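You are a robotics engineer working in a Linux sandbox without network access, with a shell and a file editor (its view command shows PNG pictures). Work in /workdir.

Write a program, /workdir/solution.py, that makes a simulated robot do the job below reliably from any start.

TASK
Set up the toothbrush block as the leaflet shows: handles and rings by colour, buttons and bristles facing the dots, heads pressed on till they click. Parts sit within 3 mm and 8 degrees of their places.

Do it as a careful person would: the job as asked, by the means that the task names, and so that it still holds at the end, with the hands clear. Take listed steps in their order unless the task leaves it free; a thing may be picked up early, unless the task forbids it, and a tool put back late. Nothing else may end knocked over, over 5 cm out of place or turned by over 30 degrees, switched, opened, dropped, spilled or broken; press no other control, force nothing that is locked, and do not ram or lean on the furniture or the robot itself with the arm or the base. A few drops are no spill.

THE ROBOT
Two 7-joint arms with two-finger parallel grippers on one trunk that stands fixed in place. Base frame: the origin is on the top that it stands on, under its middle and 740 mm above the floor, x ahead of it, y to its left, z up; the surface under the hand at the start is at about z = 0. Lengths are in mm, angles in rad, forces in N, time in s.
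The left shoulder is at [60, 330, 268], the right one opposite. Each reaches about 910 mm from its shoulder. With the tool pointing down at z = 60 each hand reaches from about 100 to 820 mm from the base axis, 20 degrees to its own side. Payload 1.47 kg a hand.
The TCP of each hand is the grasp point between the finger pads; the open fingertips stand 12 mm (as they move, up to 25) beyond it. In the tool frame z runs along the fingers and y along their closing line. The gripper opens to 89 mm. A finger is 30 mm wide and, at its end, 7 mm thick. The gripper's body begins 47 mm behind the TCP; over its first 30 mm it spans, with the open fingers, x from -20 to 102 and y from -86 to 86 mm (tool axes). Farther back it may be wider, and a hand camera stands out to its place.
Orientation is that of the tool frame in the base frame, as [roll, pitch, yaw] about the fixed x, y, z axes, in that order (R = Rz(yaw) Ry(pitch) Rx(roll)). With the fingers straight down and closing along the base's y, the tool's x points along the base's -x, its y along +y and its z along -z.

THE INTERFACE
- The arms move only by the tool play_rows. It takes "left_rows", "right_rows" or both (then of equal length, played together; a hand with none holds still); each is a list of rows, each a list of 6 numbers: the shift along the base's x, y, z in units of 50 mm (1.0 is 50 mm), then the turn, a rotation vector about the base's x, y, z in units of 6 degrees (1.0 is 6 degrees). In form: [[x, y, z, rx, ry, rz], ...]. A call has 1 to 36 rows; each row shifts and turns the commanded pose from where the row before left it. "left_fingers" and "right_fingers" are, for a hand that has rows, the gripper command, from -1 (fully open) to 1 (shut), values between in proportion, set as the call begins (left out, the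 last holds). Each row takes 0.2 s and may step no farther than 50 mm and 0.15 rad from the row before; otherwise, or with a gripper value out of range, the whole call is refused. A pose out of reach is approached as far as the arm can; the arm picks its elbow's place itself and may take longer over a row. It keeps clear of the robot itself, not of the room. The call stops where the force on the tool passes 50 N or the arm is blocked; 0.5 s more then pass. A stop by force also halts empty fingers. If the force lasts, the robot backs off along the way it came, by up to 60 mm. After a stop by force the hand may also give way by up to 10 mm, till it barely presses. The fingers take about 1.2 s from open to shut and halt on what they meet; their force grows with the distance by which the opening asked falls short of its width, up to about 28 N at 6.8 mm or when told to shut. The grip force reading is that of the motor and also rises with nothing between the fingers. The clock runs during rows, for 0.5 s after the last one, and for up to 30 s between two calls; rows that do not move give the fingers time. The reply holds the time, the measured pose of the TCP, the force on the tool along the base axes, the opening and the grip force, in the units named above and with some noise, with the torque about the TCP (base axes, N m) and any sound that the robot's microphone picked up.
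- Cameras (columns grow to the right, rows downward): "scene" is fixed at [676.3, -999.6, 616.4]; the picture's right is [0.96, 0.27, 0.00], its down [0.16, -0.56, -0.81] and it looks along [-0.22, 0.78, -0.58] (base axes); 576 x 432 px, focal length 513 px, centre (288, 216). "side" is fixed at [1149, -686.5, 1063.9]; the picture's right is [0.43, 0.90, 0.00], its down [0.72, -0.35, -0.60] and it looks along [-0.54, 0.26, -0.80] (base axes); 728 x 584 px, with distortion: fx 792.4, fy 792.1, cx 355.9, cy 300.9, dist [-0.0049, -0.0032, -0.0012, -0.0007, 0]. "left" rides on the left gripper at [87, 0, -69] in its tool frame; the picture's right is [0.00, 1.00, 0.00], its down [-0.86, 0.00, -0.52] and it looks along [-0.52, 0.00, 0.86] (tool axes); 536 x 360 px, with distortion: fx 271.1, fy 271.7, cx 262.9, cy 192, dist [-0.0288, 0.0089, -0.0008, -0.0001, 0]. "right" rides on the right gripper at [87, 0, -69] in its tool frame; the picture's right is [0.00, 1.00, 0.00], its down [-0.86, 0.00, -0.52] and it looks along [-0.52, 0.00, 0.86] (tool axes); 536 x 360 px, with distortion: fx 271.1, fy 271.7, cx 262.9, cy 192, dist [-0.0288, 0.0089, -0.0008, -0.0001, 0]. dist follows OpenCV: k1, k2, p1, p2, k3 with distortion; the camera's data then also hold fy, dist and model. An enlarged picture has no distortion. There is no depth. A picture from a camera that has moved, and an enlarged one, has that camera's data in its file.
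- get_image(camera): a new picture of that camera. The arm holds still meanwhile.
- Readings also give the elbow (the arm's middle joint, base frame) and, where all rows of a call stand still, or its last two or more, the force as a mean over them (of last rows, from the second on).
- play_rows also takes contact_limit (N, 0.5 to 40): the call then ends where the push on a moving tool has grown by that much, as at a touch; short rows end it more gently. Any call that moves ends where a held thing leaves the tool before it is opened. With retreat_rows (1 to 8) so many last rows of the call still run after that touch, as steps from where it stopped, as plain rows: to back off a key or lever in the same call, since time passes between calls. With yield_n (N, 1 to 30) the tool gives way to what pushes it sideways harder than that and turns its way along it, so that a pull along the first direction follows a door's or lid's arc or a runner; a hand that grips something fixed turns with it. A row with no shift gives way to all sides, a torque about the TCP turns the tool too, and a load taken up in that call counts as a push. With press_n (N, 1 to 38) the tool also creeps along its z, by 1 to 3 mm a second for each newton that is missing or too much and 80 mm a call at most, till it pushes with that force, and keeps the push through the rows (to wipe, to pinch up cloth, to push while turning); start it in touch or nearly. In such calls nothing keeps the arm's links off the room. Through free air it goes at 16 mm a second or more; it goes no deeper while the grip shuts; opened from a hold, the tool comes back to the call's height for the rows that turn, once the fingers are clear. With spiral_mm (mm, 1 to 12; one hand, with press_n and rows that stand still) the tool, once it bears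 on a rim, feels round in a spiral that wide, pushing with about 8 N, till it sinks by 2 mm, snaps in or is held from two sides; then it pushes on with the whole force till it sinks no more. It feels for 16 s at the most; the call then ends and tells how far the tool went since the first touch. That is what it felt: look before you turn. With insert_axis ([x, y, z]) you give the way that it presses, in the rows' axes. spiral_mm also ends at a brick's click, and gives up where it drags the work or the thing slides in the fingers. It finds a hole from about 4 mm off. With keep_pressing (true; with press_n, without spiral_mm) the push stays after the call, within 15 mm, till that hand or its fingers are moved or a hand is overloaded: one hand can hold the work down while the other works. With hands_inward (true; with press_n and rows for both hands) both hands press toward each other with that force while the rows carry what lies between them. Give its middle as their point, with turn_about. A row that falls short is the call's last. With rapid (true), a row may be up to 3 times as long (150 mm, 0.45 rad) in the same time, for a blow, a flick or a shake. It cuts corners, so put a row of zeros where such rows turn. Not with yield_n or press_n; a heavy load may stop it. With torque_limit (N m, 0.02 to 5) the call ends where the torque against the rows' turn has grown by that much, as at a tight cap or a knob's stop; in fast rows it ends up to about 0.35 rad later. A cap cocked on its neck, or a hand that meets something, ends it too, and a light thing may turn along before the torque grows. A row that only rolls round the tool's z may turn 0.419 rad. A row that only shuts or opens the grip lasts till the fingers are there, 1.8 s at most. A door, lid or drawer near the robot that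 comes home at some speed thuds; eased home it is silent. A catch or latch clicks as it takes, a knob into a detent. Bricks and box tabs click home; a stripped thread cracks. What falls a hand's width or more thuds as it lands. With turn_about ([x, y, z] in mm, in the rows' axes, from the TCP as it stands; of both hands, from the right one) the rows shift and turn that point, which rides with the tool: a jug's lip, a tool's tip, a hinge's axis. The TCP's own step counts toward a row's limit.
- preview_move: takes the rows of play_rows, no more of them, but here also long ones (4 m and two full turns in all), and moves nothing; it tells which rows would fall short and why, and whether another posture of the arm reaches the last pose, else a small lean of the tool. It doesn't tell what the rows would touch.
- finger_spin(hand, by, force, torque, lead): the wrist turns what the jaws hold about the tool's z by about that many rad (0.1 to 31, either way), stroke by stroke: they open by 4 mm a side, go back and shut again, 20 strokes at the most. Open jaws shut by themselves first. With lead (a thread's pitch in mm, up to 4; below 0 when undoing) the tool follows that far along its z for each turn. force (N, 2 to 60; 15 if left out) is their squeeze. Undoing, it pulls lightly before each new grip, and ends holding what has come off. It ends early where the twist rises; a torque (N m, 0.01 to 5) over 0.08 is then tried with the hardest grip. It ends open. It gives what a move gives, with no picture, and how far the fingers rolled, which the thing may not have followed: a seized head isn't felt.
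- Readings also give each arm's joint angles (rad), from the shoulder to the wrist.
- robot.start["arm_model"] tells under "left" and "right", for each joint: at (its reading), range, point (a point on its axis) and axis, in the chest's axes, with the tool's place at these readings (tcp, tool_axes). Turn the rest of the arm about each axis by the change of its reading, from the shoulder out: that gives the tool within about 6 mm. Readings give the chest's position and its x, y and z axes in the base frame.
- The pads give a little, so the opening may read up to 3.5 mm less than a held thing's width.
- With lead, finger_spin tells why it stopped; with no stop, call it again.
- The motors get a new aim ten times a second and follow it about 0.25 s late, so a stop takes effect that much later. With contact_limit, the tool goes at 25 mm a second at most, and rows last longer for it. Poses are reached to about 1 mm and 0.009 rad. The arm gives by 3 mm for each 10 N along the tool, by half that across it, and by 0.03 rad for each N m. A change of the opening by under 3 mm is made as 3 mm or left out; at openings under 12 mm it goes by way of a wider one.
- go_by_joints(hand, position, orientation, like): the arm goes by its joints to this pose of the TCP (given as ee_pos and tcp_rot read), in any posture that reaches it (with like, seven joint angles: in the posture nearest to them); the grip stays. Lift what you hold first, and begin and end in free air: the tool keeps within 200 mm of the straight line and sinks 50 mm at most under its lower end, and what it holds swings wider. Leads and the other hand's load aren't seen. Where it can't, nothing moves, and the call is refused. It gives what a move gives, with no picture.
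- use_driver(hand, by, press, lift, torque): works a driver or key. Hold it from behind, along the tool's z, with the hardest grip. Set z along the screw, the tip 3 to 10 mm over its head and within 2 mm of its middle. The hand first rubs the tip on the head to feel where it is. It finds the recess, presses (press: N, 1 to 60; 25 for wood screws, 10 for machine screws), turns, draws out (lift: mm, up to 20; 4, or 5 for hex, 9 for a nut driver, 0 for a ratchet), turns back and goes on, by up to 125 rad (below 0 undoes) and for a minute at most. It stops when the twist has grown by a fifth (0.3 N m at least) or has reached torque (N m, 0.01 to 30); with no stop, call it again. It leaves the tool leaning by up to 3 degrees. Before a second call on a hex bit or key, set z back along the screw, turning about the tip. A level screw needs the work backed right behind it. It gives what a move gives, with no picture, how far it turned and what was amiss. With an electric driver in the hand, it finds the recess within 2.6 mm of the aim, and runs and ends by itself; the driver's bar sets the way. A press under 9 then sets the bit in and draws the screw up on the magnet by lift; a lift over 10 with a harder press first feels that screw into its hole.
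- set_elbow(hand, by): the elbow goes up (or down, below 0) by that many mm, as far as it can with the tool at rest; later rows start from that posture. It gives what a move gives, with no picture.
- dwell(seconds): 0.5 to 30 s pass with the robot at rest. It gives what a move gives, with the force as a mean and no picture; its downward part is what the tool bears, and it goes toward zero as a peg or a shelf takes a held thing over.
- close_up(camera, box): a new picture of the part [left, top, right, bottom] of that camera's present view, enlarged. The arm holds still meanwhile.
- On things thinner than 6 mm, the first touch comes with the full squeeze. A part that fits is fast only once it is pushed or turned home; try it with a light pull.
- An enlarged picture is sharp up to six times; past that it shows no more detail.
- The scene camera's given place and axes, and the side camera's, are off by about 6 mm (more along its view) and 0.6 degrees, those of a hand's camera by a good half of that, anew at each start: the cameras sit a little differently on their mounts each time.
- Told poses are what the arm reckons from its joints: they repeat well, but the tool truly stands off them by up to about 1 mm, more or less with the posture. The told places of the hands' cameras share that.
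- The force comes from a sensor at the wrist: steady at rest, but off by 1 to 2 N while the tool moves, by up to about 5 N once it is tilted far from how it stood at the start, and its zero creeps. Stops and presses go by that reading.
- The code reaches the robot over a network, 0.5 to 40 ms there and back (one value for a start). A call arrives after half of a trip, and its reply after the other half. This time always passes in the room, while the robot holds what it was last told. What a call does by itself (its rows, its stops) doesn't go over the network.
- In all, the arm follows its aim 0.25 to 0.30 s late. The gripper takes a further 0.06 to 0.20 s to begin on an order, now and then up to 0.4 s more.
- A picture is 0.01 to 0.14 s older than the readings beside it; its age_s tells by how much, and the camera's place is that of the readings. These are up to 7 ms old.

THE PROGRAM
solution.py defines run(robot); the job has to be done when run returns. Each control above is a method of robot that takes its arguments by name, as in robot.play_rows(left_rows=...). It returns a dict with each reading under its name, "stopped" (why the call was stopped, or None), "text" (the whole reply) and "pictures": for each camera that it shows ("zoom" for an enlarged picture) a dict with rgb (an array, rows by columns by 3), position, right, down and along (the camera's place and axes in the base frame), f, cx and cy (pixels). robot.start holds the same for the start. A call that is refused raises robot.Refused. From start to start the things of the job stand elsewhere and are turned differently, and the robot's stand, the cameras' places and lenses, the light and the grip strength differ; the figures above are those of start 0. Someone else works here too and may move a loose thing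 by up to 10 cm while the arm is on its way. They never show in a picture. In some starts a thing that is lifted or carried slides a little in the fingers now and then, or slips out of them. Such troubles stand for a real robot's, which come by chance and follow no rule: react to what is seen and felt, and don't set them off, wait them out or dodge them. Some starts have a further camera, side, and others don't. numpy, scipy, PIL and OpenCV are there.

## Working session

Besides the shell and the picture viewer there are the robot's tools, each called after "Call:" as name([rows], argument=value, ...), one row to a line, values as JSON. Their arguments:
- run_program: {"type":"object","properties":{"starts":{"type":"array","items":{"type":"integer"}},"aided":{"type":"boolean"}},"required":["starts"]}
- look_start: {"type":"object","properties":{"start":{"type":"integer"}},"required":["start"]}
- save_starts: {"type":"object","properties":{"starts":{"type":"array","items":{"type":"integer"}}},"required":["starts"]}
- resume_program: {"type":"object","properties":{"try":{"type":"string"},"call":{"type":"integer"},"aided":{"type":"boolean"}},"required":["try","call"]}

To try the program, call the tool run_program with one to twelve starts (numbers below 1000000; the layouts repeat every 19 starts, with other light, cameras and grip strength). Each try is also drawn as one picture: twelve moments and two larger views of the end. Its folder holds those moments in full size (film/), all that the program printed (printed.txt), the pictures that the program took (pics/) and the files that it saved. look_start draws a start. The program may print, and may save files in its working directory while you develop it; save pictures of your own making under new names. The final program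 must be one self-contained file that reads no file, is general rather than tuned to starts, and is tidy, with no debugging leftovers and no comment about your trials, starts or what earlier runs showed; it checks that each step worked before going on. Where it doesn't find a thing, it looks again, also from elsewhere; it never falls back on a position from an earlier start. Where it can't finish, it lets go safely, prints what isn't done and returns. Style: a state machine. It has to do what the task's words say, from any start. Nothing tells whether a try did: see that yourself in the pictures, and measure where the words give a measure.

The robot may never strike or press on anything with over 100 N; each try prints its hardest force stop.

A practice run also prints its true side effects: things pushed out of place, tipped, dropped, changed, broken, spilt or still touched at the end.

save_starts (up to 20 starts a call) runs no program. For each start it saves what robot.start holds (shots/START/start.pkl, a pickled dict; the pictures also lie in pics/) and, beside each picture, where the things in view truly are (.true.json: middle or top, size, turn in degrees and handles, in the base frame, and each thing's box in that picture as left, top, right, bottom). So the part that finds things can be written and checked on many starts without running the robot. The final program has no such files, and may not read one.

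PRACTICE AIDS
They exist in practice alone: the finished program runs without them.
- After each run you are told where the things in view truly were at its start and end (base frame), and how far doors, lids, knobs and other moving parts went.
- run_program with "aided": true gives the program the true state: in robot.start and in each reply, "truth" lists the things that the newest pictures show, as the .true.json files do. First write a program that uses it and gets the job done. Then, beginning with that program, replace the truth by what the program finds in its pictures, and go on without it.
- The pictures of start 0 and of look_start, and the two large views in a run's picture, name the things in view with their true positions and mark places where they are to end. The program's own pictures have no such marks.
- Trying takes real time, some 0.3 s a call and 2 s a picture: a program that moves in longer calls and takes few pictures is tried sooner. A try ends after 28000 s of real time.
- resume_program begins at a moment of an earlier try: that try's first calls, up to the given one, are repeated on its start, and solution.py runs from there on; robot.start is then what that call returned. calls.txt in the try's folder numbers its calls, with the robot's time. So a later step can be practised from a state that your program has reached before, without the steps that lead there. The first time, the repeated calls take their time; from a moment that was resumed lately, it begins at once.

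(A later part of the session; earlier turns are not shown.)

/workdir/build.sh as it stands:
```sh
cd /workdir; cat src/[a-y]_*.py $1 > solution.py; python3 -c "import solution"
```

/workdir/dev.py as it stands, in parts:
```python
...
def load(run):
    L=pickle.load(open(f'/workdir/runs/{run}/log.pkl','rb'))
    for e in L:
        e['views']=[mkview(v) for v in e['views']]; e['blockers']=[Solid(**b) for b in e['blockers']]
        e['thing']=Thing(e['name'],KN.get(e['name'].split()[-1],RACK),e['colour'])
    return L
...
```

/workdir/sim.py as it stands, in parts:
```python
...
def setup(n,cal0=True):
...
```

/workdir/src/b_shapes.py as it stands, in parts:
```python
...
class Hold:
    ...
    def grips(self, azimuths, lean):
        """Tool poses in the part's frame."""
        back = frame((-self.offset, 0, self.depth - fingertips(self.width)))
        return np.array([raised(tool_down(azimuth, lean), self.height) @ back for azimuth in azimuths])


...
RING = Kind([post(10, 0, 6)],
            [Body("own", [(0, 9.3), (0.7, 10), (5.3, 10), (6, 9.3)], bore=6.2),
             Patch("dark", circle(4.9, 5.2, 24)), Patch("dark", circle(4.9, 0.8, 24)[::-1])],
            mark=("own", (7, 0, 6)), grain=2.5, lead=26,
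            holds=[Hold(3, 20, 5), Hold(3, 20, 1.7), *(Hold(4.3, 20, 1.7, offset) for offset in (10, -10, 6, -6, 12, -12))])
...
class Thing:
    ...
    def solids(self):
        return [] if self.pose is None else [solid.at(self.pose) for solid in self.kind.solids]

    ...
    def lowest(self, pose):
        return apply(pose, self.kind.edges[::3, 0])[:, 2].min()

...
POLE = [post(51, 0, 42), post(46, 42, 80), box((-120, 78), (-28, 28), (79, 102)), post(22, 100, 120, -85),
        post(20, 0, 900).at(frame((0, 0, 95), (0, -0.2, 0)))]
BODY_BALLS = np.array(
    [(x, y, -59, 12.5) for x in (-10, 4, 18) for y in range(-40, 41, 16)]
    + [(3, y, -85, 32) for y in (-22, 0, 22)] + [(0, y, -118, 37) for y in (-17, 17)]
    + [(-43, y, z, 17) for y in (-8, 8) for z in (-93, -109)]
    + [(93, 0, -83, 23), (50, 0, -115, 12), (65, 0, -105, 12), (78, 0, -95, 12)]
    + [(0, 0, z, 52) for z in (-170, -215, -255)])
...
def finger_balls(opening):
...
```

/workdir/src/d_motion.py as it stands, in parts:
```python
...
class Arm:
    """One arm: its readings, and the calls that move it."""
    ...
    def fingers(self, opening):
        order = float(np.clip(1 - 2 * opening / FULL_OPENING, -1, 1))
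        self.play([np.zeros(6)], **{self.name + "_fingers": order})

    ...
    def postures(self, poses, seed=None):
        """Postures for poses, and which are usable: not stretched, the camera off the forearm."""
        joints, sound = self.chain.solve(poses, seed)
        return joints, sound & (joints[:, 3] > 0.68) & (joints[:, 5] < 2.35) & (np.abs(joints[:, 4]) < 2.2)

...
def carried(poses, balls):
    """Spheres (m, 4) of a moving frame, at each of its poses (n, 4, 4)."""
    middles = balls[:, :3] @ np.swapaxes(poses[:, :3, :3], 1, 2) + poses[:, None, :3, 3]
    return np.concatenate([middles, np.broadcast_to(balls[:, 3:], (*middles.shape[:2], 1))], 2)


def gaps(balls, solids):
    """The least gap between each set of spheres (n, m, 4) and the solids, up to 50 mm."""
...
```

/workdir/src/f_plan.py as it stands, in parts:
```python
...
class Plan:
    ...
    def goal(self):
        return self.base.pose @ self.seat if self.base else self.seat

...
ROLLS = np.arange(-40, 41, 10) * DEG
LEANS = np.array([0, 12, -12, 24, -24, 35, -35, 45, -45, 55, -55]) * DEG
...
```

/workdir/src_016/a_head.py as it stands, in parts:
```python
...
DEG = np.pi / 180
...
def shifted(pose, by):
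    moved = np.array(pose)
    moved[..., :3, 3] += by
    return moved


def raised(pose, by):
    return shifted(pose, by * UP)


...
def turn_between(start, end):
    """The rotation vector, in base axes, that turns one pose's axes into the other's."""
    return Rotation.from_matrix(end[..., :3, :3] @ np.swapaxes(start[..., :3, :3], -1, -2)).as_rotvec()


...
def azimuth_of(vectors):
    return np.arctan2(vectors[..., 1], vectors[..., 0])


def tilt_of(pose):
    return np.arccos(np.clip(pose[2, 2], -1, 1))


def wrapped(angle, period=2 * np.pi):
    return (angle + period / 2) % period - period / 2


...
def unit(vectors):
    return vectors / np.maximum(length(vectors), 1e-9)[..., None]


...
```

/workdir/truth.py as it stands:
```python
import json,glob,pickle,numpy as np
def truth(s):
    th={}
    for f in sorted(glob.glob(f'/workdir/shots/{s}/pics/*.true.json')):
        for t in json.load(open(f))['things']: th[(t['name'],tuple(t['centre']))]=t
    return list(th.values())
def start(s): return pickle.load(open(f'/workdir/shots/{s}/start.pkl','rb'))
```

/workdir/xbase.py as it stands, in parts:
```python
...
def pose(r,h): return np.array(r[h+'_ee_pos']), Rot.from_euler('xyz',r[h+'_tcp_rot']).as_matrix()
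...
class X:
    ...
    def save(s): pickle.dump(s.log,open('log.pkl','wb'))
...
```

```bash
cd /workdir && cat src/e_eyes.py; cat x_dev.py; cat sim.py; cat dg.py; cat ed.py; cat pr.sh
```

```text
# --------------------------------------------------------------------------- looking

def in_sight(tools, points, blockers, opening):
    """Which of the points (m, 3) a hand's camera sees from each tool pose (n, 4, 4)."""
    local = (points - tools[:, None, :3, 3]) @ tools[:, :3, :3]
    x, y, z = np.moveaxis(apply(inverse(LENS), local), -1, 0)
    seen = (np.abs(x) < 0.88 * z) & (np.abs(y) < 0.56 * z)
    for solid in finger_solids(opening):
        seen &= ~solid.hides(LENS[:3, 3], local)
    for solid in blockers:
        rows, columns = np.nonzero(seen)
        seen[rows, columns] = ~solid.hides((tools @ LENS)[rows, :3, 3], points[columns])
    return seen


class Eyes:
    """Takes the hands' cameras to where they see the things, and measures the things."""

    def __init__(self, robot, room):
        self.robot, self.room = robot, room

    def fixed(self):
        cameras = [camera for camera in self.robot.start["pictures"] if camera not in HANDS]
        return [View(self.robot.get_image(camera=camera)["pictures"][camera]) for camera in cameras]

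    def wide(self, arm):
        time.sleep(0.3)
        return View(self.robot.get_image(camera=arm.name)["pictures"][arm.name], arm.mount, arm.opening)

    def zoom(self, arm, points, margin):
        """An enlarged picture of the points, with a margin in mm round them."""
        picture = self.robot.start["pictures"][arm.name]
        size = np.array(picture["rgb"].shape[1::-1])
        seen = apply(inverse(arm.pose @ LENS @ arm.mount), points)
        pixels = picture["f"] * np.vstack([(seen[:, :2] + side) / np.maximum(seen[:, 2:], 20) for side in (-margin, margin)])
        pixels = np.clip(pixels + (picture["cx"], picture["cy"]), 0, size)
        half = size / 2 * np.clip((np.ptp(pixels, axis=0) / size).max(), 1 / 6, 0.95)
        middle = np.clip((pixels.min(0) + pixels.max(0)) / 2, half, size - half)
        time.sleep(0.3)
        reply = self.robot.close_up(camera=arm.name, box=np.hstack([middle - half, middle + half]).tolist())
        return View(reply["pictures"]["zoom"], arm.mount, arm.opening)

    def face(self, arm, thing, earlier=(), toward=(), elevation=55 * DEG):
        """Takes a camera to where it sees a thing, from another side than the earlier views or from a given one."""
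        middle, tools, costs = thing.middle(), [], []
        sides = np.array([azimuth_of(view.eye - middle) for view in earlier])
        for azimuth, steep, height, aside in itertools.product(
                np.arange(0, 360, 15) * DEG, np.array([33, 45, 56, 68]) * DEG, (280, 350, 430), (0, -0.55, 0.55)):
            eye = middle + (height - middle[2]) * (UP + np.array([np.cos(azimuth), np.sin(azimuth), 0]) / np.tan(steep))
            tool = tool_down(azimuth + aside)
            tools.append(shifted(tool, eye - apply(tool, LENS[:3, 3])))
            costs.append(length(eye - middle) / 200 + 1.5 * abs(steep - elevation) + 0.5 * abs(aside)
                         + 3 * min((wrapped(azimuth - side) ** 2 for side in toward), default=0)
                         + np.sum(np.maximum(2.0 - np.abs(wrapped(azimuth - sides)), 0) ** 2))
        tools, solids = np.array(tools), self.room.solids(arm, [thing, arm.load])
        costs = np.array(costs) + 6 * (1 - in_sight(tools, thing.corners(), solids, arm.opening).mean(1))
        self.go_to_cheapest(arm, *self.room.stations(arm, tools), costs)

    def go_to_cheapest(self, arm, postures, usable, costs):
        costs = costs + 0.1 * length(postures - arm.joints)
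        self.room.travel(arm, *postures[usable][np.argsort(costs[usable])][:8])

    def calibrate(self, arm, block):
        """Finds how a hand's camera sits on its mount, from views of the block from several sides."""
        views, blockers = [], self.room.solids(arm, [block])
        for _ in range(4):
            self.face(arm, block, views, elevation=68 * DEG)
            views.append(self.zoom(arm, block.corners(), 15 if views else 45))
            seen = fit(block, block.pose, views[-1:], blockers, reach=35, slacks=(4, 3, 2))
            if seen.painted < 0.45:
                raise Lost(block)
            block.pose = seen.pose
        poses = [fit(block, block.pose, [view], blockers, ANY_WAY, reach=20, slacks=(3, 2, 1.4, 1, 0.7, 0.5)).pose
                 for view in views]
        lines = [Outline(block, pose, view, blockers, 60) for pose, view in zip(poses, views)]

        def misses(values):
            found = [values[:6] / (40, 40, 40, 0.07, 0.07, 0.07)]
            for pose, line in zip(poses, lines):
                line.view.pose = line.view.told @ frame(values[:3], values[3:6])
                points = apply(upright(*values[6:8], 0, values[8]) @ inverse(pose), line.points)
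                found.append((line.view.project(points) - line.pixels).ravel() / line.scale / 30)
            return np.hstack(found)

        best = least_squares(misses, [*np.zeros(6), *block.pose[:2, 3], yaw_of(block.pose)], x_scale="jac")
        if np.sqrt(np.mean(best.fun[6:] ** 2)) * 30 > 1.2:
            raise Setback("the views of the block do not agree")
        arm.mount, arm.calibrated = frame(best.x[:3], best.x[3:6]), True
        block.pose = upright(*best.x[6:8], 0, best.x[8])

    def spot_large(self, thing, views):
        """Finds the leaflet or the block in whole pictures."""
        stances = [pose for pose in standing(thing.kind) if thing.kind is BLOCK or pose[0, 1] > -0.2]
        blockers = [solid for other in self.room.things for solid in other.solids()]
        fits = [fit(thing, pose, [view], reach=12, slacks=(6, 4, 3, 2))
                for view in views for _, pose in search(thing, view, stances, blockers)]
        fits = [seen for seen in fits if seen.share > 0.45 and seen.worth > 1.36]
        if fits:
            thing.pose = max(fits, key=lambda seen: seen.worth + 0.5 * seen.share).pose

    def spot_parts(self, arm, view, alike, stances):
        """Looks for parts that look alike in a whole picture, and makes sure of each in an enlarged one."""
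        wanted = [part for part in alike if part.pose is None]
        for _, pose in search(alike[0], view, stances, self.room.solids(arm), 4) if wanted else ():
            part, blockers = wanted[0], self.room.solids(arm)
            close = self.zoom(arm, apply(pose, part.kind.corners), 14)
            seen = recognise(part, pose, [close], blockers, TIPPING if part.kind is RING or tilt_of(pose) else ON_TABLE)
            middle = apply(seen.pose, UP * part.kind.height / 2)
            if (seen.share > 0.6 and seen.worth > (1.4 if part.kind is RING else 1.2)
                    and all(solid.distance(middle) > 2 for solid in blockers)):
                wanted.pop(0).pose = seen.pose
                if not wanted:
                    return

    def spot_rack(self, arm, rack, heads):
        """The rack runs on from the two heads on its first pegs, one way or the other."""
        ends = [head.pose[:3, 3] for head in heads]
        if abs(length(ends[1] - ends[0]) - 50) < 6:
            guesses = [upright(*a[:2], 0, azimuth_of(b - a)) for a, b in (ends, ends[::-1])]
            self.face(arm, heads[0], toward=yaw_of(guesses[0]) + np.array([-0.5, 0.5]) * np.pi, elevation=68 * DEG)
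            view, blockers = self.wide(arm), self.room.solids(arm)
            rack.pose = max((fit(rack, guess, [view], blockers, reach=0) for guess in guesses), key=lambda seen: seen.sharp).pose

    def measure(self, arm, thing):
        """The pose of a part as seen from two sides or more, for a handle also from the side of its button."""
        blockers, expected, views = self.room.solids(arm, [thing]), [thing.pose], []
        flats = yaw_of(thing.pose) + np.arange(45, 360, 90) * DEG if thing.kind is TUBE else ()
        self.face(arm, thing, toward=flats)
        while len(views) < 5:
            views.append(self.zoom(arm, np.vstack([thing.corners(), apply(expected[0], thing.kind.corners)]), 16))
            seen = recognise(thing, thing.pose, views, blockers, ANY_WAY if views[1:] else TIPPING,
                             4 if views[2:] else 16, expected)
            if seen.worth < 0.8:
                break
            thing.pose, front = seen.pose, azimuth_of(-seen.pose[:3, 1])
            askew = min(abs(wrapped(azimuth_of(view.eye - thing.middle()) - front)) for view in views)
            if len(views) == 1 or seen.sharp < 0.5:
                self.face(arm, thing, views, flats)
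            elif thing.kind is HANDLE and askew > 35 * DEG and len(views) < 4:
                self.face(arm, thing, toward=[front], elevation=40 * DEG)
            else:
                return seen.pose
        raise Lost(thing)

    def touch_up(self, arm, thing):
        """Corrects a thing's place from where the camera is now."""
        view = self.zoom(arm, thing.corners(), 10)
        seen = fit(thing, thing.pose, [view], self.room.solids(arm, [thing]), ON_TABLE[:2], 6)
        if seen.share > 0.4:
            if seen.worth < 0.85 or length(seen.pose[:3, 3] - thing.pose[:3, 3]) > 5:
                raise Lost(thing)
            thing.pose = seen.pose

    def see_load(self, arm, base, mouth, felt):
        """Finds how a held part sits in the fingers and, in the same picture, where its base is."""
        part = arm.load
        part.pose = arm.pose @ arm.load_pose
        views = [self.zoom(arm, np.array([part.pose[:3, 3], mouth, mouth - 25 * UP]), 2 * part.kind.radius)]
        if part.kind is not RING:
            views.append(self.zoom(arm, np.vstack([part.corners(), mouth]), 12))
        seen = fit_held(part, views, self.room.solids(arm, [part, base]), felt)
        if seen.sharp > 0.3:
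            part.pose, arm.load_pose = seen.pose, inverse(arm.pose) @ seen.pose
        if base:
            rings = [thing for thing in self.room.things if thing.kind is RING and thing.base is base and thing.done]
            top = rings[0] if rings else base
            seen = fit(top, top.pose, views, self.room.solids(arm, [top, base]), ON_TABLE[:2] / 10, 4)
            if seen.share > 0.15 and seen.sharp < 0.3:
                raise Lost(top)
            if seen.share > 0.08:
                top.pose, base.pose = seen.pose, shifted(base.pose, (seen.pose - base.pose)[:3, 3] * (1, 1, 0))

    def confirm(self, arm, thing):
        """Makes sure that a thing still is where it was; looks from up to three sides."""
        blockers, views = self.room.solids(arm, [thing]), []
        in_view = in_sight(arm.pose[None], thing.corners(), blockers, arm.opening).mean() >= 0.5
        for _ in range(3):
            if views or not in_view or length((arm.pose @ LENS)[:3, 3] - thing.middle()) > 450:
                self.face(arm, thing, views)
            views.append(self.zoom(arm, thing.corners(), 12))
            seen = fit(thing, thing.pose, views[-1:], blockers, reach=4)
            if seen.worth > 1.05:
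                return seen.pose
        raise Lost(thing)

    def lookouts(self, near):
        """Goes from one place to the next that shows most of the table not yet seen; yields the arm that looks."""
        cells = grid(900, 60) + 15 * UP
        shoulders = np.array([arm.chain.shoulder for arm in self.room.arms])
        cells = cells[(cells[:, 0] > -70) & (length(cells[:, None, :2] - shoulders[:, :2]).min(1) < 800)]
        wanted = np.exp(-length(cells - near) / 250)
        for _ in range(14):
            offers = []
            for arm in self.room.arms:
                places = np.vstack([circle(radius, 340, count, *arm.chain.shoulder[:2])
                                    for radius, count in ((250, 10), (390, 14), (530, 18))])
                tools = np.array([shifted(tool_down(azimuth), place) for place in places[places[:, 0] > 40]
                                  for azimuth in np.arange(0, 360, 45) * DEG])
                postures, usable = self.room.stations(arm, tools)
                clear = ramp(length(cells - (tools @ LENS)[:, None, :3, 3]), 800, 520) * usable[:, None]
                clear[usable] *= in_sight(tools[usable], cells, self.room.solids(arm), arm.opening)
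                offers.append(((clear @ wanted).max() * (1 if arm.calibrated else 0.4), arm, postures, usable, clear))
            gain, arm, postures, usable, clear = max(offers, key=lambda offer: offer[0])
            self.go_to_cheapest(arm, postures, usable, -5 * clear @ wanted / gain)
            wanted *= 1 - 0.85 * clear[np.argmin(length(postures - arm.joints))]
            yield arm


import pickle, traceback, sys
TRUTH={}; LOG=[]; CALLS=[0]; T0=time.time()
def nearest_truth(thing,pose):
    key=thing.name.split()[-1]
    c=[t for L in TRUTH.values() for t in L if t['name'].endswith(key) and (key not in('handle','ring') or t['name'].startswith(thing.colour))]
    return min(c,key=lambda t:length(np.array(t['centre'])-apply(pose,UP*thing.kind.height/2))) if c else None
def terr(thing,pose):
    t=nearest_truth(thing,pose); m=apply(pose,(0,-1.*(thing.kind is HEAD),thing.kind.height/2))
    if t is None: return '@%s y%.1f t%.1f'%(' '.join('%.1f'%x for x in m),yaw_of(pose)/DEG,tilt_of(pose)/DEG)
    return 'err %s y%.1f t%.1f/%s'%(' '.join('%.1f'%x for x in m-t['centre']), wrapped(yaw_of(pose)-t['yaw']*DEG,thing.kind.period or 1e-9)/DEG, tilt_of(pose)/DEG,t['tilt'])
class Spy:
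    def __init__(s,r): s.r=r; s.start=r.start; s.Refused=r.Refused; s.note(r.start)
    def note(s,rep):
        for n in {t['name'] for t in rep.get('truth',())}: TRUTH[n]=[t for t in rep['truth'] if t['name']==n]
    def __getattr__(s,n):
        def f(**k):
            rep=getattr(s.r,n)(**k); s.note(rep); CALLS[0]+=1
            if 'clock' in rep:
                h=k.get('hand') or ('left' if 'left_rows' in k else 'right')
                x={a[:70]:str(b)[:90] for a,b in rep.items() if not a.startswith(('left_','right_','chest','stopped')) and 'allow' not in a and a not in('text','truth','pictures','clock')}
                if x or rep['stopped'] or 'press_n' in k or k.get('contact_limit') in(4,9) or k.get(h+'_fingers')==1:
                    print('    #%d'%CALLS[0],sys._getframe(3).f_code.co_name,{a:b for a,b in k.items() if a in('contact_limit','press_n')} or '',rep[h+'_ee_pos'],'F',rep[h+'_wrist_force'],'w',rep[h+'_grip_width'],(rep['stopped'] or '').replace('the force on the tool changed by as much as was asked','TOUCH').split('; the commanded')[0],x or '')
            return rep
        return f
def slim(v):
    return {k:x for k,x in v.__dict__.items() if k not in('tones','paints','fingers')}|{'fingers':[f.__dict__ for f in v.fingers]}
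def spy_fit(fn):
    def g(thing,pose,views,blockers=(),ways=ON_TABLE,reach=8.,*a,**k):
        f=fn(thing,pose,views,blockers,ways,reach,*a,**k); by=sys._getframe(1).f_code.co_name
        if by not in('recognise','spot_large','calibrate') and sys._getframe(2).f_code.co_name not in('recognise','fit_held'):
            LOG.append(dict(name=thing.name,colour=thing.colour,by=by,pose=pose,views=[slim(v) for v in views],blockers=[b.__dict__ for b in blockers],ways=ways,reach=reach,out=f.pose,truth=nearest_truth(thing,f.pose)))
            print('  [%d] #%d'%(len(LOG)-1,CALLS[0]),by,thing.name.replace("brush's ",''),len(views),'p%.2f s%.2f sh%.2f'%(f.painted,f.sharp,f.share),'d',*(f.pose-pose)[:3,3].round(1),terr(thing,f.pose))
        return f
    return g
fit=spy_fit(fit); recognise=spy_fit(recognise)
_held=fit_held
def fit_held(part,views,blockers,felt):
    def see_held(): return spy_fit(lambda *a:_held(part,views,blockers,felt))(part,part.pose,views,blockers,np.zeros((5,6)),2 if felt else 9)
    return (lambda:see_held())()
def spy_state(n):
    fn=getattr(Job,n)
    def g(self):
        print(n.upper(),self.part.name if self.part else '','#%d'%CALLS[0],'%ds'%(time.time()-T0)); r=fn(self)
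        if n=='make_plan' and self.plan:
            p=self.plan; print('  plan',p.arm.name,'%.1f'%p.cost,tuple(p.hold.__dict__.values()),'lean %.0f'%(180-tilt_of(p.grip)/DEG),p.over_part.round(1),p.over_goal.round(1),'' if p.base else 'RELAY %s'%p.goal[:3,3].round())
        if n=='measure' and self.part and self.part.pose is not None and length((self.part.base.pose@self.part.seat-self.part.pose)[:3,3])<30:
            P=inverse(self.part.base.pose@self.part.seat)@self.part.pose; print('  seat',P[:3,3].round(1),'y%.1f'%(yaw_of(P)/DEG),r)
        return r
    setattr(Job,n,g)
for st in State:
    if st.value: spy_state(st.value)
def run(robot):
    try: Job(Spy(robot)).run()
    except Exception: print(traceback.format_exc())
    pickle.dump(LOG,open('log.pkl','wb')); print(' '*3000)
from dev import *
import types,traceback
class Fake:
    class Refused(Exception): pass
    def __init__(s,n): s.start=start(n)
def setj(arm,j): arm.joints=np.array(j); arm.pose=arm.chain.forward(j)[0][0]
def swing(self,j): setj(self,j); LEGS[0]+=1
LEGS=[0]; Arm.swing=swing
def setup(n,cal0=True):
    job=Job(Fake(n)); T=max((truth(n),truth((n+19)%38)),key=len); used=[]
    for th in [job.block,job.leaflet,*job.parts]:
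        key=th.name.split()[-1]
        c=[t for t in T if t['name'].endswith(key) and t not in used and (key not in('handle','ring') or t['name'].startswith(th.colour))]
        if not c: print(n,'missing',th.name); continue
        t=c[0]; used.append(t); th.pose=tthing(t).pose
        if key=='leaflet': th.pose[2,3]=0
        elif key!='block': th.pose=settled(th,th.pose)
    if n%19==7: job.parts[3].pose=np.load('ring7.npy')
    a,b=[h.pose[:3,3] for h in job.heads]
    G=[upright(*p[:2],0,azimuth_of(q-p)) for p,q in((a,b),(b,a))]
    job.rack.pose=min(G,key=lambda P:abs(wrapped(yaw_of(P)-yaw_of(job.leaflet.pose))))
    for arm in job.arms:
        setj(arm,arm.chain.solve(raised(arm.pose,350-arm.pose[2,3])[None])[0][0])
    job.room.fence(job.leaflet); job.room.choose_rests()
    def cal(arm,block):
        vs=[]
        for _ in range(4): job.eyes.face(arm,block,vs,elevation=68*DEG); vs.append(eye(arm))
        arm.calibrated=True
    job.eyes.calibrate=cal
    if cal0: job.take_up(job.block)
    return job
def eye(arm): return types.SimpleNamespace(eye=(arm.pose@LENS)[:3,3])
def look(job,part):
    job.eyes.face(job.arm,part); v=eye(job.arm); s=[]
    s.append(in_sight(job.arm.pose[None],part.corners(),job.room.solids(job.arm,[part]),89).mean())
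    job.eyes.face(job.arm,part,[v]); w=eye(job.arm)
    s.append(in_sight(job.arm.pose[None],part.corners(),job.room.solids(job.arm,[part]),89).mean())
    ang=np.arccos(unit(v.eye-part.middle())@unit(w.eye-part.middle()))/DEG
    return '' if min(s)>.45 and ang>30 else '(look %.1f %.0f)'%(min(s),ang)
def lift(job,arm):
    tops=[CRUISE]+[p.corners()[:,2].max()+25 for p in job.parts if p.pose is not None]
    rise=max(tops)+6-carried(arm.pose[None],finger_balls(arm.opening))[0][:,2].min()
    setj(arm,arm.chain.solve(raised(arm.pose,max(rise,0))[None],arm.joints)[0][0]); arm.opening=89
def do(job,part):
    out=''
    for k in range(5):
        job.part=part; job.take_up(part,part.base); out+=look(job,part)
        job.make_plan(); p=job.plan; arm=p.arm
        out+='%s%d/%.0f/%.1f'%(arm.name[0].upper(),[h is p.hold for h in part.kind.holds].index(True),180-tilt_of(p.grip)/DEG,p.cost)
        job.room.travel(arm,p.over_part); arm.opening=p.hold.width; arm.load,arm.load_pose=part,inverse(p.grip)
        job.room.travel(arm,p.over_goal); arm.load=None; part.pose=p.goal
        setj(arm,arm.chain.solve((p.goal@p.grip)[None],arm.joints)[0][0]); arm.opening=p.opening; lift(job,arm)
        if p.base: break
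        out+='>'
    else: raise Setback('endless '+out)
    out+=look(job,part)
    if part.kind is HEAD:
        home,over=job.planner.to_press(arm,part); job.room.travel(arm,over); part.pose=part.base.pose@part.seat
    part.done=True
    return out
if __name__=='__main__':
    for n in map(int,sys.argv[1:]):
        t=time.time(); job=setup(n); o=[]
        for part in job.parts:
            if part.pose is None: part.pose=part.base.pose@part.seat; continue
            try: o.append(do(job,part))
            except Setback as e:
                o.append('FAIL[%s: %s @%s]'%(part.name,e,'/'.join(f.name for f in traceback.extract_tb(e.__traceback__)[2:-1])))
                part.pose=part.base.pose@part.seat; part.done=True
                for a in job.arms: a.load=None; a.opening=89; setj(a,a.rest)
        print(n,' '.join(o),'%ds'%(time.time()-t),flush=True)
def names(job,arm,now=True):
    o=job.room.other(arm)
    return [('pole%d'%i,s) for i,s in enumerate(POLE)]+[('col',arm.column())]+[('other%d'%i,s) for i,s in enumerate(o.solids(o.joints if now else o.rest))]+[(t.name,s) for t in job.room.things if t is not arm.load for s in t.solids()]
def why(job,arm,goal):
    self=job.room
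    print(arm.name,arm.joints.round(2),goal.round(2),arm.pose[:3,3].round(),arm.chain.forward(goal)[0][0,:3,3].round())
    line=np.linspace(arm.joints,goal,9); h=self.hand_balls(arm)
    print(' wall',self.clearance(arm,line,h,[]).round())
    for n,s in names(job,arm)+[('floor',box((-2000,2000),(-2000,2000),(-100,160)))]:
        c=self.clearance(arm,line,h,[s])
        if (c<self.clearance(arm,line,h,[])).any() and c.min()<20: print(' ',n,c.round())
import sys,re,glob
for r in sorted(sum((glob.glob('runs/'+a) for a in sys.argv[1:] if a[0]!='-'),[])):
    print('==',r); out=[]; last=None; sets=0
    for l in open(r+'/printed.txt'):
        l=l.rstrip().replace("brush's ",'')
        m=re.search(r'\] #\d+ (\w+) (.*?) (\d) p(\S+) s(\S+) sh(\S+) d (\S+) (\S+) (\S+) (err (\S+) (\S+) (\S+) y(\S+))?',l)
        if m:
            if m[1]=='spot_parts' or '-f' not in sys.argv: continue
            bad=float(m[4])+float(m[5])<1.0 or (m[10] and (m[1]!='measure' or m[3]!='1') and max(abs(float(m[i])) for i in(11,12,13))>1.5) or (m[1] in('see_load','touch_up') and max(abs(float(m[i])) for i in(7,8,9))>2)
            if bad: out.append('\n  '+l.strip()+'\n')
        elif l.startswith('MAKE_PLAN'): w=l.split(); out.append('| '+''.join(x[:2] for x in w[1:-2])+w[-2])
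        elif l.startswith('  plan'): w=l.split(); out.append(w[1][0].upper()+w[2]+'/'+re.search(r'lean (\S+)',l)[1]+('RELAY' if 'RELAY' in l else ''))
        elif l.startswith('  seat'): out.append(re.sub(r' +',' ',l[7:]).replace('State.MEASURE','').replace('State.',''))
        elif 'heard' in l: out.append(re.search(r"'heard': '(.*?)'",l)[1]+(re.search(r"press_n': (\d+)",l) or ' @')[1])
        elif re.match(r'[A-Z]+:|Not done|The block|\w+Error',l):
            sets+=1
            if sets<8 or not l.split()[0].isupper(): out.append('\n  !'+l[:170]+'\n')
        if sets>=8 and out and not out[-1].startswith('\n  !'): out.pop()
    print(re.sub(r'\n *\n','\n',' '.join(out)).rstrip())
def sub(f,a,b,n=1):
    import glob
    f=glob.glob('/workdir/src/%s*'%f)[0] if len(f)==1 else f
    s=open(f).read(); assert s.count(a)>=1,(f,a); assert n==0 or s.count(a)==1,('many',f,a); open(f,'w').write(s.replace(a,b))

def cut(f,a,b,new):
    import glob
    f=glob.glob('/workdir/src/%s*'%f)[0]; s=open(f).read(); i=s.index(a); j=s.index(b,i) if b else len(s)
    open(f,'w').write(s[:i]+new+s[j:])
# pr.sh run pattern-start nlines
awk -v p="$2" 'f||$0~p{f=1;print}' runs/$1/printed.txt | grep -v '^ *$' | grep -v 'spot_part\|genexpr' | sed "s/stopped in row//; s/contact_limit/cl/; s/brush's //; s/(.* hand)://" | cut -c1-${4:-190} | head -${3:-40}
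```

```bash
cd /workdir && cat dev.py; ls runs | tail -30; ls shots/7 shots/7/pics; python3 -c "
import numpy as np; print(np.load('ring7.npy').round(3))"; cat t23.py
```

```text
import glob,time,sys,os
for _f in sorted(glob.glob('/workdir/src/[a-y]_*.py')): exec(compile(open(_f).read(),_f,'exec'))
from truth import *
from rect import hcat,vcat,rect
KN={'block':BLOCK,'handle':HANDLE,'ring':RING,'head':HEAD,'cover':COVER,'tube':TUBE,'beaker':BEAKER,'leaflet':LEAFLET}
def tthing(t):
    k=KN[t['name'].split()[-1]]; c=t['name'].split()[0]
    P=upright(*t['centre'][:2],t['centre'][2]-t['size'][2]/2,t['yaw']*DEG)
    if k is HEAD: P=P@frame((0,1,0))
    return Thing(t['name'],k,c,pose=P)
def draw(view,items,txt='',sc=1):
    im=cv2.resize(view.rgb,None,fx=sc,fy=sc,interpolation=cv2.INTER_AREA if sc<1 else cv2.INTER_CUBIC)
    for th,P,*bl in items:
        o=Outline(th,P,view,bl[0] if bl else ())
        for p,b in zip(o.pixels,o.bounding): cv2.circle(im,tuple((((p+.5)*sc-.5)*8).round().astype(int).tolist()),5,(255,0,0) if b else (0,0,255),-1,cv2.LINE_AA,3)
    cv2.putText(im,txt,(2,12),0,.42,(255,255,255),3); cv2.putText(im,txt,(2,12),0,.42,(0,0,0),1)
    return im
def perr(P,Q): return (P[:3,3]-Q[:3,3]).round(1).tolist(), round(float(wrapped(yaw_of(P)-yaw_of(Q))/DEG),1)
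def mkview(d):
    v=View.__new__(View); v.__dict__.update(d); v.fingers=[Solid(**f) for f in d['fingers']]; return v
def load(run):
    L=pickle.load(open(f'/workdir/runs/{run}/log.pkl','rb'))
    for e in L:
        e['views']=[mkview(v) for v in e['views']]; e['blockers']=[Solid(**b) for b in e['blockers']]
        e['thing']=Thing(e['name'],KN.get(e['name'].split()[-1],RACK),e['colour'])
    return L
def show(L,idx,out='pics/m.png',cols=3,key='out',sc=1):
    ims=[draw(v,[(L[i]['thing'],L[i][key],L[i]['blockers'])],f"{i} {L[i]['name']}",sc) for i in idx for v in L[i]['views']]
    vcat([hcat(ims[i:i+cols]) for i in range(0,len(ims),cols)],out)
def finals(L): return [i for i,e in enumerate(L) if len(e['views'])>1 and (i+1==len(L) or len(L[i+1]['views'])==1)]
def crop(e,v,P,c,r,px=380,txt=''):
    p=v.project(apply(P,c)); R=r*v.scale(apply(P,c)); sc=px/2/R
    M=np.array([[sc,0,px/2-p[0]*sc],[0,sc,px/2-p[1]*sc]]); im=cv2.warpAffine(v.rgb,M,(px,px),flags=cv2.INTER_CUBIC)
    o=Outline(e['thing'],P,v,())
    for q,b in zip(o.pixels,o.bounding): cv2.circle(im,tuple((((q-p)*sc+px/2)*8).round().astype(int).tolist()),6,(255,0,0) if b else (0,0,255),-1,cv2.LINE_AA,3)
    cv2.putText(im,txt,(2,12),0,.42,(0,0,0),1); return im
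def wides(run):
    out=[]
    for f in sorted(glob.glob(f'/workdir/runs/{run}/pics/*.png')):
        if f.endswith(('left.png','right.png')):
            d=json.load(open(f[:-4]+'.json')); d['rgb']=cv2.imread(f)[...,::-1]; v=View(d,opening=89); v.file=f; out.append(v)
    return out
010_start7
011_start1
011_start10
011_start12
011_start2
011_start23
011_start7
012_start0
013_start0
013_start3
013_start4
014_start0
014_start7
014_start9
016_start1
016_start11
016_start14
016_start15
016_start3
016_start9
017_start1
017_start14
017_start15
017_start3
017_start7
017_start9
018_start15
019_start15
020_start7
021_start7
shots/7:
pics
start.pkl

shots/7/pics:
000_left.json
000_left.png
000_left.true.json
000_right.json
000_right.png
000_right.true.json
000_scene.json
000_scene.png
000_scene.true.json
000_side.json
000_side.png
000_side.true.json
[[ 0.791  0.224 -0.569 43.731]
 [ 0.19   0.794  0.577 66.999]
 [ 0.582 -0.565  0.585  8.212]
 [ 0.     0.     0.     1.   ]]
from sim import *
import multiprocessing as mp
def one(a):
    n,idx,k,where=a; rng=np.random.default_rng(n*100+idx*10+k); job=setup(n)
    for p in job.parts[:idx]: p.pose=p.goal(); p.done=True
    part=job.parts[idx]; home=part.pose[:3,3]*(1,1,0); F=fallen(part.kind); sol=[s for t in job.room.things if t is not part for s in t.solids()]+POLE+[a.column() for a in job.arms]
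    while True:
        c=home+rng.random()*(part.goal()[:3,3]*(1,1,0)-home)+rng.normal(0,40,3)*(1,1,0)
        part.pose=shifted(F[rng.integers(len(F))] if where=='lie' else F[-1],c); b=carried(part.pose[None],part.kind.balls())
        if gaps(b,sol)[0]>3: break
    t=time.time(); P=part.pose
    try: o=do(job,part)
    except Setback as e: o='FAIL %s'%e
    return '%d %d %d %s az%.0f gap%.0f: %s %ds'%(n,idx,k,part.name.split()[-1],azimuth_of(P[:3,2])/DEG,gaps(b,sol)[0],o[:90],time.time()-t)
if __name__=='__main__':
    A=[(n,i,k,sys.argv[4] if len(sys.argv)>4 else 'lie') for i in eval(sys.argv[1]) for n in eval(sys.argv[2]) for k in range(int(sys.argv[3]))]
    with mp.Pool(2) as p:
        for o in p.imap(one,A): print(o,flush=True)
```

Call:
look_start(start=7)

```text
clock: 0.0
left_ee_pos: [371.9, 509.3, 356.3]
left_tcp_rot: [3.14, 0.002, -3.141]
left_wrist_force: [0.0, 0.0, 0.0]
left_moment: [0.0, 0.0, 0.0]
left_grip_width: 88.7
left_grip_force: 0.1
left_joint angles: [-0.768, -0.407, 0.192, 2.063, 0.075, 1.477, 2.543]
left_elbow: [17.8, 275.1, 557.9]
right_ee_pos: [462.5, 3.7, 348.5]
right_tcp_rot: [-3.141, 0.0, -3.14]
right_wrist_force: [0.0, 0.0, 0.0]
right_moment: [0.0, 0.0, 0.0]
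right_grip_width: 88.7
right_grip_force: 0.0
right_joint angles: [0.51, 0.164, 0.206, 1.501, -0.033, 1.482, -2.428]
right_elbow: [140.8, -272.8, 549.1]
chest position: [-0.1, 0.0, 268.0]
chest axes: [[1.0, 0.0002, 0.0], [-0.0002, 1.0, 0.0], [0.0, 0.0, 1.0]]
pictures: runs/022_start7/pics/000_scene.png, runs/022_start7/pics/000_right.png, runs/022_start7/pics/000_left.png, runs/022_start7/pics/000_side.png
```

View /workdir/runs/022_start7/pics/000_side.png

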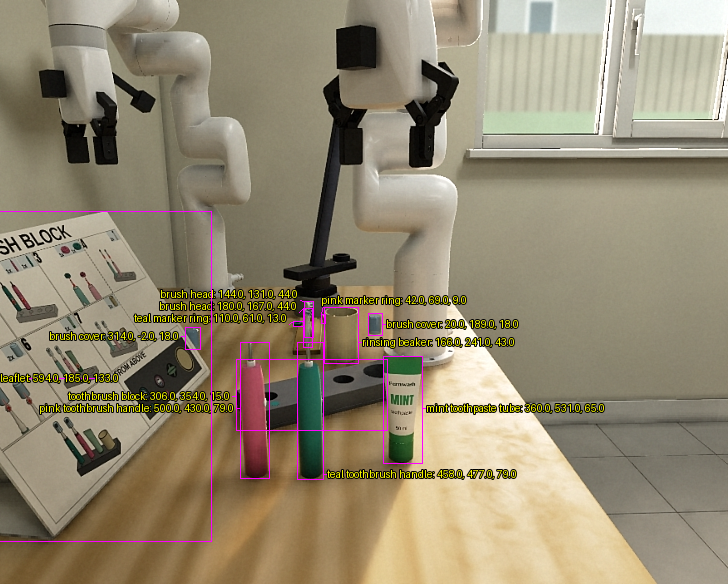

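```bash
cd /workdir && sh pr.sh 014_start7 "MAKE_PLAN pink ring" 30; echo; sh pr.sh 017_start7 "MAKE_PLAN pink ring" 30; cat runs/021_start7/printed.txt | head -40; cat solution.py | tail -40
```

```text
MAKE_PLAN pink ring #166 295s
  plan left 8.2 (3, 20, 1.7, 0, None) lean 36 [ 2.2 -1.   0.   2.9 -0.7  1.2  1.7] [ 0.3 -0.4  0.   2.5  0.1  1.3  0.5] RELAY [305. 205.   3.]
PICK pink ring #166 314s
  [53] #172 touch_up pink ring 1 p0.81 s0.53 sh1.00 d -0.2 0.4 0.0 err -1.3 1.5 2.4 y-0.0 t71.0/55
  [54] #174 touch_up pink ring 1 p0.78 s0.68 sh1.00 d 0.8 0.8 0.0 err -0.5 2.3 2.4 y-0.0 t71.0/55
    #183 pick  [31.4, 80.8, 29.8] F [-1.6, 1.4, 1.4] w 18.8  
PLACE pink ring #185 339s
  [55] #189 see_load pink ring 1 p0.52 s0.62 sh0.88 d 0.2 0.3 -0.6 err 0.6 -0.8 2.9 y-0.0 t20.1/3
    #191 set_down {'cl': 3} [310.5, 205.6, 28.9] F [0.2, 0.2, 0.4] w 18.8  12  TOUCH 
LOCATE pink ring #195 358s
  [56] #197 measure pink ring 1 p0.97 s0.75 sh1.00 d 0.7 1.0 -0.0 err 1.7 0.3 3.8 y-0.0 t17.2/0
  [57] #199 measure pink ring 2 p1.00 s0.74 sh1.00 d -2.2 -0.7 -3.5 err -0.2 -0.7 0.4 y0.0 t14.6/0
MAKE_PLAN pink ring #199 364s
  plan left 1.7 (3, 20, 1.7, 0, None) lean 3 [ 0.7 -0.7  0.   2.7 -0.2  1.1 -1.6] [-0.  -0.7  0.   2.7 -0.   1.1  0. ] 
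PICK pink ring #199 365s
  [58] #202 touch_up pink ring 1 p1.00 s0.51 sh1.00 d 1.0 0.6 0.0 err 0.8 -0.1 0.4 y0.0 t14.6/0
  [59] #204 touch_up pink ring 1 p1.00 s0.57 sh1.00 d 0.1 0.0 0.0 err 0.9 -0.1 0.4 y0.0 t14.6/0
    #208 move {'cl': 4} [302.0, 201.4, 28.1] F [-0.3, 0.0, 0.8] w 28.9  5  TOUCH 
    #209 pick  [302.0, 201.4, 28.3] F [-0.1, 0.0, 1.5] w 19.6  
PLACE pink ring #211 379s
  [60] #215 see_load pink ring 1 p0.95 s0.56 sh0.83 d -0.1 1.6 0.5 err -0.1 0.5 1.0 y0.0 t0.2/14
  [61] #215 see_load pink handle 1 p0.77 s0.88 sh0.55 d 0.2 -0.3 0.0 err 0.6 -0.4 0.0 y0.7 t0.0/0
  [62] #217 see_load pink ring 1 p1.00 s0.52 sh0.91 d 0.1 -0.6 0.2 err -0.8 0.6 0.8 y-0.0 t0.2/14
  [63] #217 see_load pink handle 1 p0.87 s0.89 sh0.42 d -0.4 0.3 0.0 err 0.2 -0.2 0.0 y0.7 t0.0/0
    #218 insert {'cl': 4} [339.3, 342.6, 170.1] F [-0.3, 0.2, 1.0] w 19.6  30  TOUCH 
  [64] #220 see_load pink ring 1 p0.69 s0.57 sh0.95 d 0.0 -0.5 0.0 err -0.3 -0.3 1.0 y0.0 t0.2/14
  [65] #220 see_load pink handle 1 p0.82 s0.77 sh0.27 d 0.7 -0.7 0.0 err -0.1 0.1 0.0 y0.7 t0.0/0
    #226 insert {'cl': 4} [339.2, 343.1, 169.8] F [-0.1, -0.2, 0.4] w 19.6  7  TOUCH 
  [66] #228 see_load pink ring 1 p0.70 s0.53 sh0.95 d 0.1 0.2 -0.0 err -0.1 0.6 0.8 y0.0 t0.2/14
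  [67] #228 see_load pink handle 1 p0.80 s0.86 sh0.27 d -0.0 0.9 0.0 err -0.1 -0.0 0.0 y0.7 t0.0/0

MAKE_PLAN pink ring #153 471s
  plan left 14.9 (4.3, 20, 1.7, -6, None) lean 9 [ 2.4 -1.   0.   3.  -0.8  1.3  1.9] [ 0.5 -0.9  0.   2.8 -0.1  1.   0.6] RELAY [305. 205.   3.]
PICK pink ring #153 477s
  [77] #158 touch_up pink ring 1 p0.99 s0.89 sh1.00 d -0.3 0.2 0.0 err -0.3 -0.1 1.0 y-0.0 t54.2/55
  [78] #160 touch_up pink ring 1 p0.99 s0.94 sh1.00 d -0.1 0.1 0.0 err -0.4 -0.1 1.0 y-0.0 t54.2/55
PICK: the left hand did not get to its goal (None)
RECOVER pink ring #162 489s
REVIEW pink ring #166 493s
  [79] #172 confirm block 1 p0.91 s0.98 sh0.83 d -0.1 0.0 0.0 err 0.2 0.6 0.0 y0.0 t0.0/0
  [80] #174 confirm teal handle 1 p0.85 s0.77 sh0.69 d 0.8 0.1 0.0 err 0.6 0.1 0.0 y0.3 t0.0/0
  [81] #175 confirm pink handle 1 p0.88 s0.78 sh0.87 d 0.3 0.0 0.1 err 0.7 -0.1 0.1 y0.8 t0.0/0
  [82] #176 confirm teal ring 1 p0.41 s0.90 sh0.79 d -0.1 0.3 0.0 err 0.4 -0.1 0.8 y0.0 t0.0/0
  [83] #179 confirm pink ring 1 p1.00 s0.89 sh1.00 d 0.7 -0.5 0.0 err 0.3 -0.5 1.0 y0.0 t54.2/55
  [84] #180 confirm teal head 1 p0.86 s0.92 sh1.00 d -0.3 -0.2 -0.0 err 0.3 -0.6 0.3 y-0.0 t0.0/0
  [85] #181 confirm pink head 1 p0.78 s0.76 sh1.00 d -0.4 -0.1 -0.0 err 0.2 -0.5 0.3 y-0.2 t0.0/0
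  [86] #183 confirm teal cover 1 p1.00 s0.92 sh1.00 d -0.1 0.0 -0.0 err -0.0 -0.6 0.0 y-0.0 t0.0/0
  [87] #185 confirm pink cover 1 p0.99 s0.83 sh1.00 d -0.9 0.2 -0.0 err -0.6 -0.2 -0.0 y0.0 t0.0/0
  [88] #189 confirm tube 1 p0.88 s0.40 sh1.00 d 0.7 -0.9 0.0 err 0.5 -0.7 0.0 y0.2 t1.0/0
  [89] #192 confirm beaker 1 p0.98 s0.87 sh1.00 d -0.2 -0.1 -0.0 err -0.1 -0.5 -0.6 y-0.0 t0.0/0
SURVEY pink ring #192 518s
MEASURE pink ring #192 518s
  [90] #195 measure pink ring 1 p1.00 s0.96 sh1.00 d 1.0 -0.4 0.0 err 0.6 -0.5 1.0 y-0.0 t54.7/55
  [91] #199 measure pink ring 2 p0.82 s0.89 sh1.00 d -0.5 -0.1 -0.6 err 0.2 -0.6 0.4 y0.0 t54.6/55
MAKE_PLAN pink ring #199 530s
  plan left 16.3 (4.3, 20, 1.7, 10, None) lean 10 [ 2.3 -1.   0.   3.  -0.8  1.3 -1.3] [ 0.6 -0.6  0.   2.6 -0.2  1.2 -0.9] RELAY [304. 206.   3.]
PICK pink ring #199 534s
  [92] #202 touch_up pink ring 1 p0.00 s0.00 sh0.00 d 0.0 0.0 0.0 err 0.2 -0.6 0.4 y0.0 t54.6/55
    #203 move {'cl': 10} [34.5, 75.8, 62.2] F [-0.5, 0.2, 0.3] w 29.3  {'left hand out of reach, approached as far as the arm can': "row 8 (row 8: the arm would meet the robot's body; short 
PICK: the left hand did not get to its goal (None)
RECOVER pink ring #203 543s
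down [31.6 78.6 57.4] [ 2.    -0.342  0.178  3.079 -1.318  0.735  2.548] 45 [-0.2, 0.3, 0.1] 
shut down [31.5 78.3 47.6] [ 1.983 -0.274  0.188  3.061 -1.382  0.73   2.623] 45 [-0.5, 0.0, 0.4] 
aside [33.5 83.7 47.8] [ 1.99  -0.298  0.194  3.081 -1.368  0.728  2.62 ] 45 [-0.5, 0.2, 0.2] 
down [33.9 83.8 37.1] [ 1.972 -0.222  0.201  3.061 -1.44   0.73   2.704] 45 [-0.2, 0.1, 0.3] 
lean [33.9 83.2 37.5] [ 1.887 -0.321  0.061  3.082 -1.396  0.543  2.443] 35 [-0.4, 0.2, 0.1] 
down [34.5 83.9 34.1] [ 1.878 -0.297  0.068  3.077 -1.431  0.539  2.482] 35 [-0.3, 0.7, 1.4]  (left hand): the force on the tool changed by as much as was asked; the commanded pose now lies on the row's line, as far along as the tool got
    def review(self):
        """Makes sure that every thing still is where it was last measured."""
        self.eyes.confirm(self.take_up(self.block), self.block)
        for part in self.parts:
            if part.pose is not None:
                try:
                    self.eyes.confirm(self.take_up(part), part)
                except Lost:
                    self.forget(part)
        return State.FINISH if all(part.done for part in self.parts) else State.SURVEY

    def recover(self):
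        """Puts back what the hand still holds, gets it clear and takes stock."""
        if self.arm is not None:
            arm = self.arm
            if arm.load:
                arm.fingers(0)
                arm.shift(UP * max(CRUISE + 60 - arm.load.lowest(arm.pose @ arm.load_pose), 1))
                self.room.travel(arm, self.plan.over_part)
                self.set_down(arm.load.last_seen)
            self.let_go()
        oriented = self.block.pose is not None and any(arm.calibrated for arm in self.arms)
        return State.REVIEW if oriented else State.ORIENT

    def finish(self):
        self.recover()
        return State.END


def run(robot):
    Job(robot).run()
def run(robot):
    arm=Arm(robot,'left')
    def say(t): print(t,arm.pose[:3,3],arm.joints,round(180-tilt_of(arm.pose)/DEG),arm.reply['left_wrist_force'],arm.reply['text'].split('chest axes')[1][70:330].replace('\n','|'))
    arm.shift(-20*UP,step=2,contact_limit=5); say('down')
    arm.fingers(10); arm.shift(-10*UP,step=2,contact_limit=5); say('shut down')
    arm.shift(np.array([2,5,0]),step=2,contact_limit=5); say('aside')
    arm.shift(-10*UP,step=2,contact_limit=5); say('down')
    arm.shift(np.zeros(3),arm.pose[:3,1]*-10*DEG,contact_limit=5); say('lean')
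    arm.shift(-8*UP,step=2,contact_limit=5); say('down')
```

```bash
cd /workdir && sed -n 150,165p runs/017_start7/calls.txt | cut -c1-200; cat > t24.py <<'E'
from sim import *
L=load('017_start7'); P=L[91]['out']; print(P.round(2)); np.save('ring7.npy',P)
job=setup(7)
rk=[e for e in L if e['name']=='rack']; job.rack.pose=max(rk,key=lambda e:0)['out'] if False else job.rack.pose
print(job.rack.pose.round(2),[e['out'][:3,3].round() for e in rk])
for p in job.parts[:3]: p.pose=p.goal(); p.done=True
part=job.parts[3]; part.pose=P
out=[]
for arm in job.arms:
    tilt,floor=tilt_of(P),part.lowest(P)
    sol=[s for t in job.room.things if t is not part for s in t.solids()]
    for hi,hold in enumerate(RING.holds):
      for side in (1,-1):
        az=azimuth_of(side*P[2,:3])+ROLLS
        for wl in LEANS:
            lean=wrapped(wl-side*tilt)
            tools=P@hold.grips(az,lean)
            f=carried(tools,finger_balls(29)); b=carried(tools,BODY_BALLS)
            fl=(f[...,2]-f[...,3]).min(1); g=np.minimum(gaps(f,sol),gaps(b,sol)); gp=gaps(f,POLE); gb=gaps(b,POLE)
            J,ok=arm.postures(tools)
            for i in range(len(az)):
                if fl[i]>.9 and g[i]>1 and min(gp[i],gb[i])>3 and ok[i]:
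                    out.append((arm.name,hi,side,round(wl/DEG),round(lean/DEG),round(ROLLS[i]/DEG),g[i].round(1),gp[i].round(1),gb[i].round(1),J[i].round(2)))
for o in out:
    if o[1] in(0,1,2,3): print(*o)
print(len(out))
E
python3 t24.py | head -120
```

```text
150 299.5 s close_up
151 303.0 s go_by_joints
152 306.5 s go_by_joints
153 306.9 s close_up
154 314.7 s go_by_joints
155 316.1 s go_by_joints
156 317.4 s go_by_joints
157 319.0 s play_rows
158 319.3 s close_up
159 326.0 s play_rows
160 326.4 s close_up
161 327.2 s play_rows
162 329.3 s play_rows
163 330.1 s play_rows
164 332.1 s play_rows
165 334.0 s play_rows
[[ 0.79  0.22 -0.58 43.91]
 [ 0.2   0.79  0.58 66.71]
 [ 0.59 -0.57  0.58  7.65]
 [ 0.    0.    0.    1.  ]]
[[ -0.71   0.71   0.   180.26]
 [ -0.71  -0.71  -0.   166.03]
 [ -0.     0.     1.     0.  ]
 [  0.     0.     0.     1.  ]] [array([145., 130.,   0.]), array([180., 167.,  -0.])]
left 2 -1 -45 10 10 1.9 4.6 17.2 [ 2.13 -0.19  0.    3.05 -1.55  0.75 -0.19]
left 2 -1 -55 0 10 2.7 5.4 24.6 [ 2.36  0.    0.    2.99 -1.45  0.97 -0.01]
left 3 1 45 -10 10 1.9 4.6 15.9 [ 2.13 -0.19  0.    3.05 -1.55  0.75  2.95]
right 2 1 0 -55 30 4.0 9.4 19.6 [1.51 0.4  0.   2.12 0.27 1.01 1.8 ]
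right 2 -1 -45 10 10 1.9 4.6 17.2 [ 1.82  0.65  0.    1.79 -0.35  1.44 -0.51]
right 2 -1 -55 0 10 2.7 5.4 24.6 [ 1.87  0.79  0.    1.63 -0.39  1.62 -0.49]
right 3 1 45 -10 10 1.9 4.6 15.9 [ 1.82  0.65  0.    1.79 -0.35  1.44  2.63]
right 3 1 55 0 10 2.7 5.4 22.0 [ 1.87  0.79  0.    1.63 -0.39  1.62  2.65]
right 3 -1 0 55 30 4.0 9.4 23.4 [ 1.52  0.4   0.    2.12  0.27  1.01 -1.34]
33
```

```bash
cd /workdir && cat > x_exp.py <<'E'


def run(robot):
    import pickle
    arm=Arm(robot,'left'); P=np.array(RING7); out=[]
    print(arm.opening,arm.pose[:3,3])
    tilt=tilt_of(P)
    for opening in (29,24):
      arm.fingers(opening)
      for wl in (0,12,24,35,45):
        for roll in (-10,0,10):
          for hi in (1,2,3):
            hold=RING.holds[hi]
            T=(P@hold.grips(np.array([azimuth_of(P[2,:3])+roll*DEG]),wrapped(wl*DEG-tilt)))[0]
            A=raised(T,110); A=shifted(A,-50*unit(T[:3,2]*(1,1,0))*(wl>30))
            B=raised(T,20)
            rows=[np.hstack([A[:3,3]-arm.pose[:3,3],turn_between(arm.pose,A)]),np.hstack([B[:3,3]-A[:3,3],0,0,0])]+[np.array([0,0,-5,0,0,0.])]*4
            rows=np.array(rows)/np.repeat([50,6*DEG],3)
            try: r=robot.preview_move(left_rows=rows.tolist()); t=r['text']
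            except robot.Refused as e: t='REF '+str(e)
            if not out: print({k:str(v)[:200] for k,v in r.items()})
            g=[round(float(gaps(carried(raised(T,h)[None],finger_balls(opening)),POLE)[0]),1) for h in (20,0)]
            gb=[round(float(gaps(carried(X[None],BODY_BALLS),POLE)[0]),1) for X in (A,B,T)]
            out.append((opening,wl,roll,hi,g,gb,T,t))
    pickle.dump(out,open('prev.pkl','wb'))
    print(' '*3000)
E
python3 -c "
import numpy as np; print('RING7=',np.load('ring7.npy').tolist())" >> x_exp.py; sh build.sh x_exp.py
```

```text
(no output)
```

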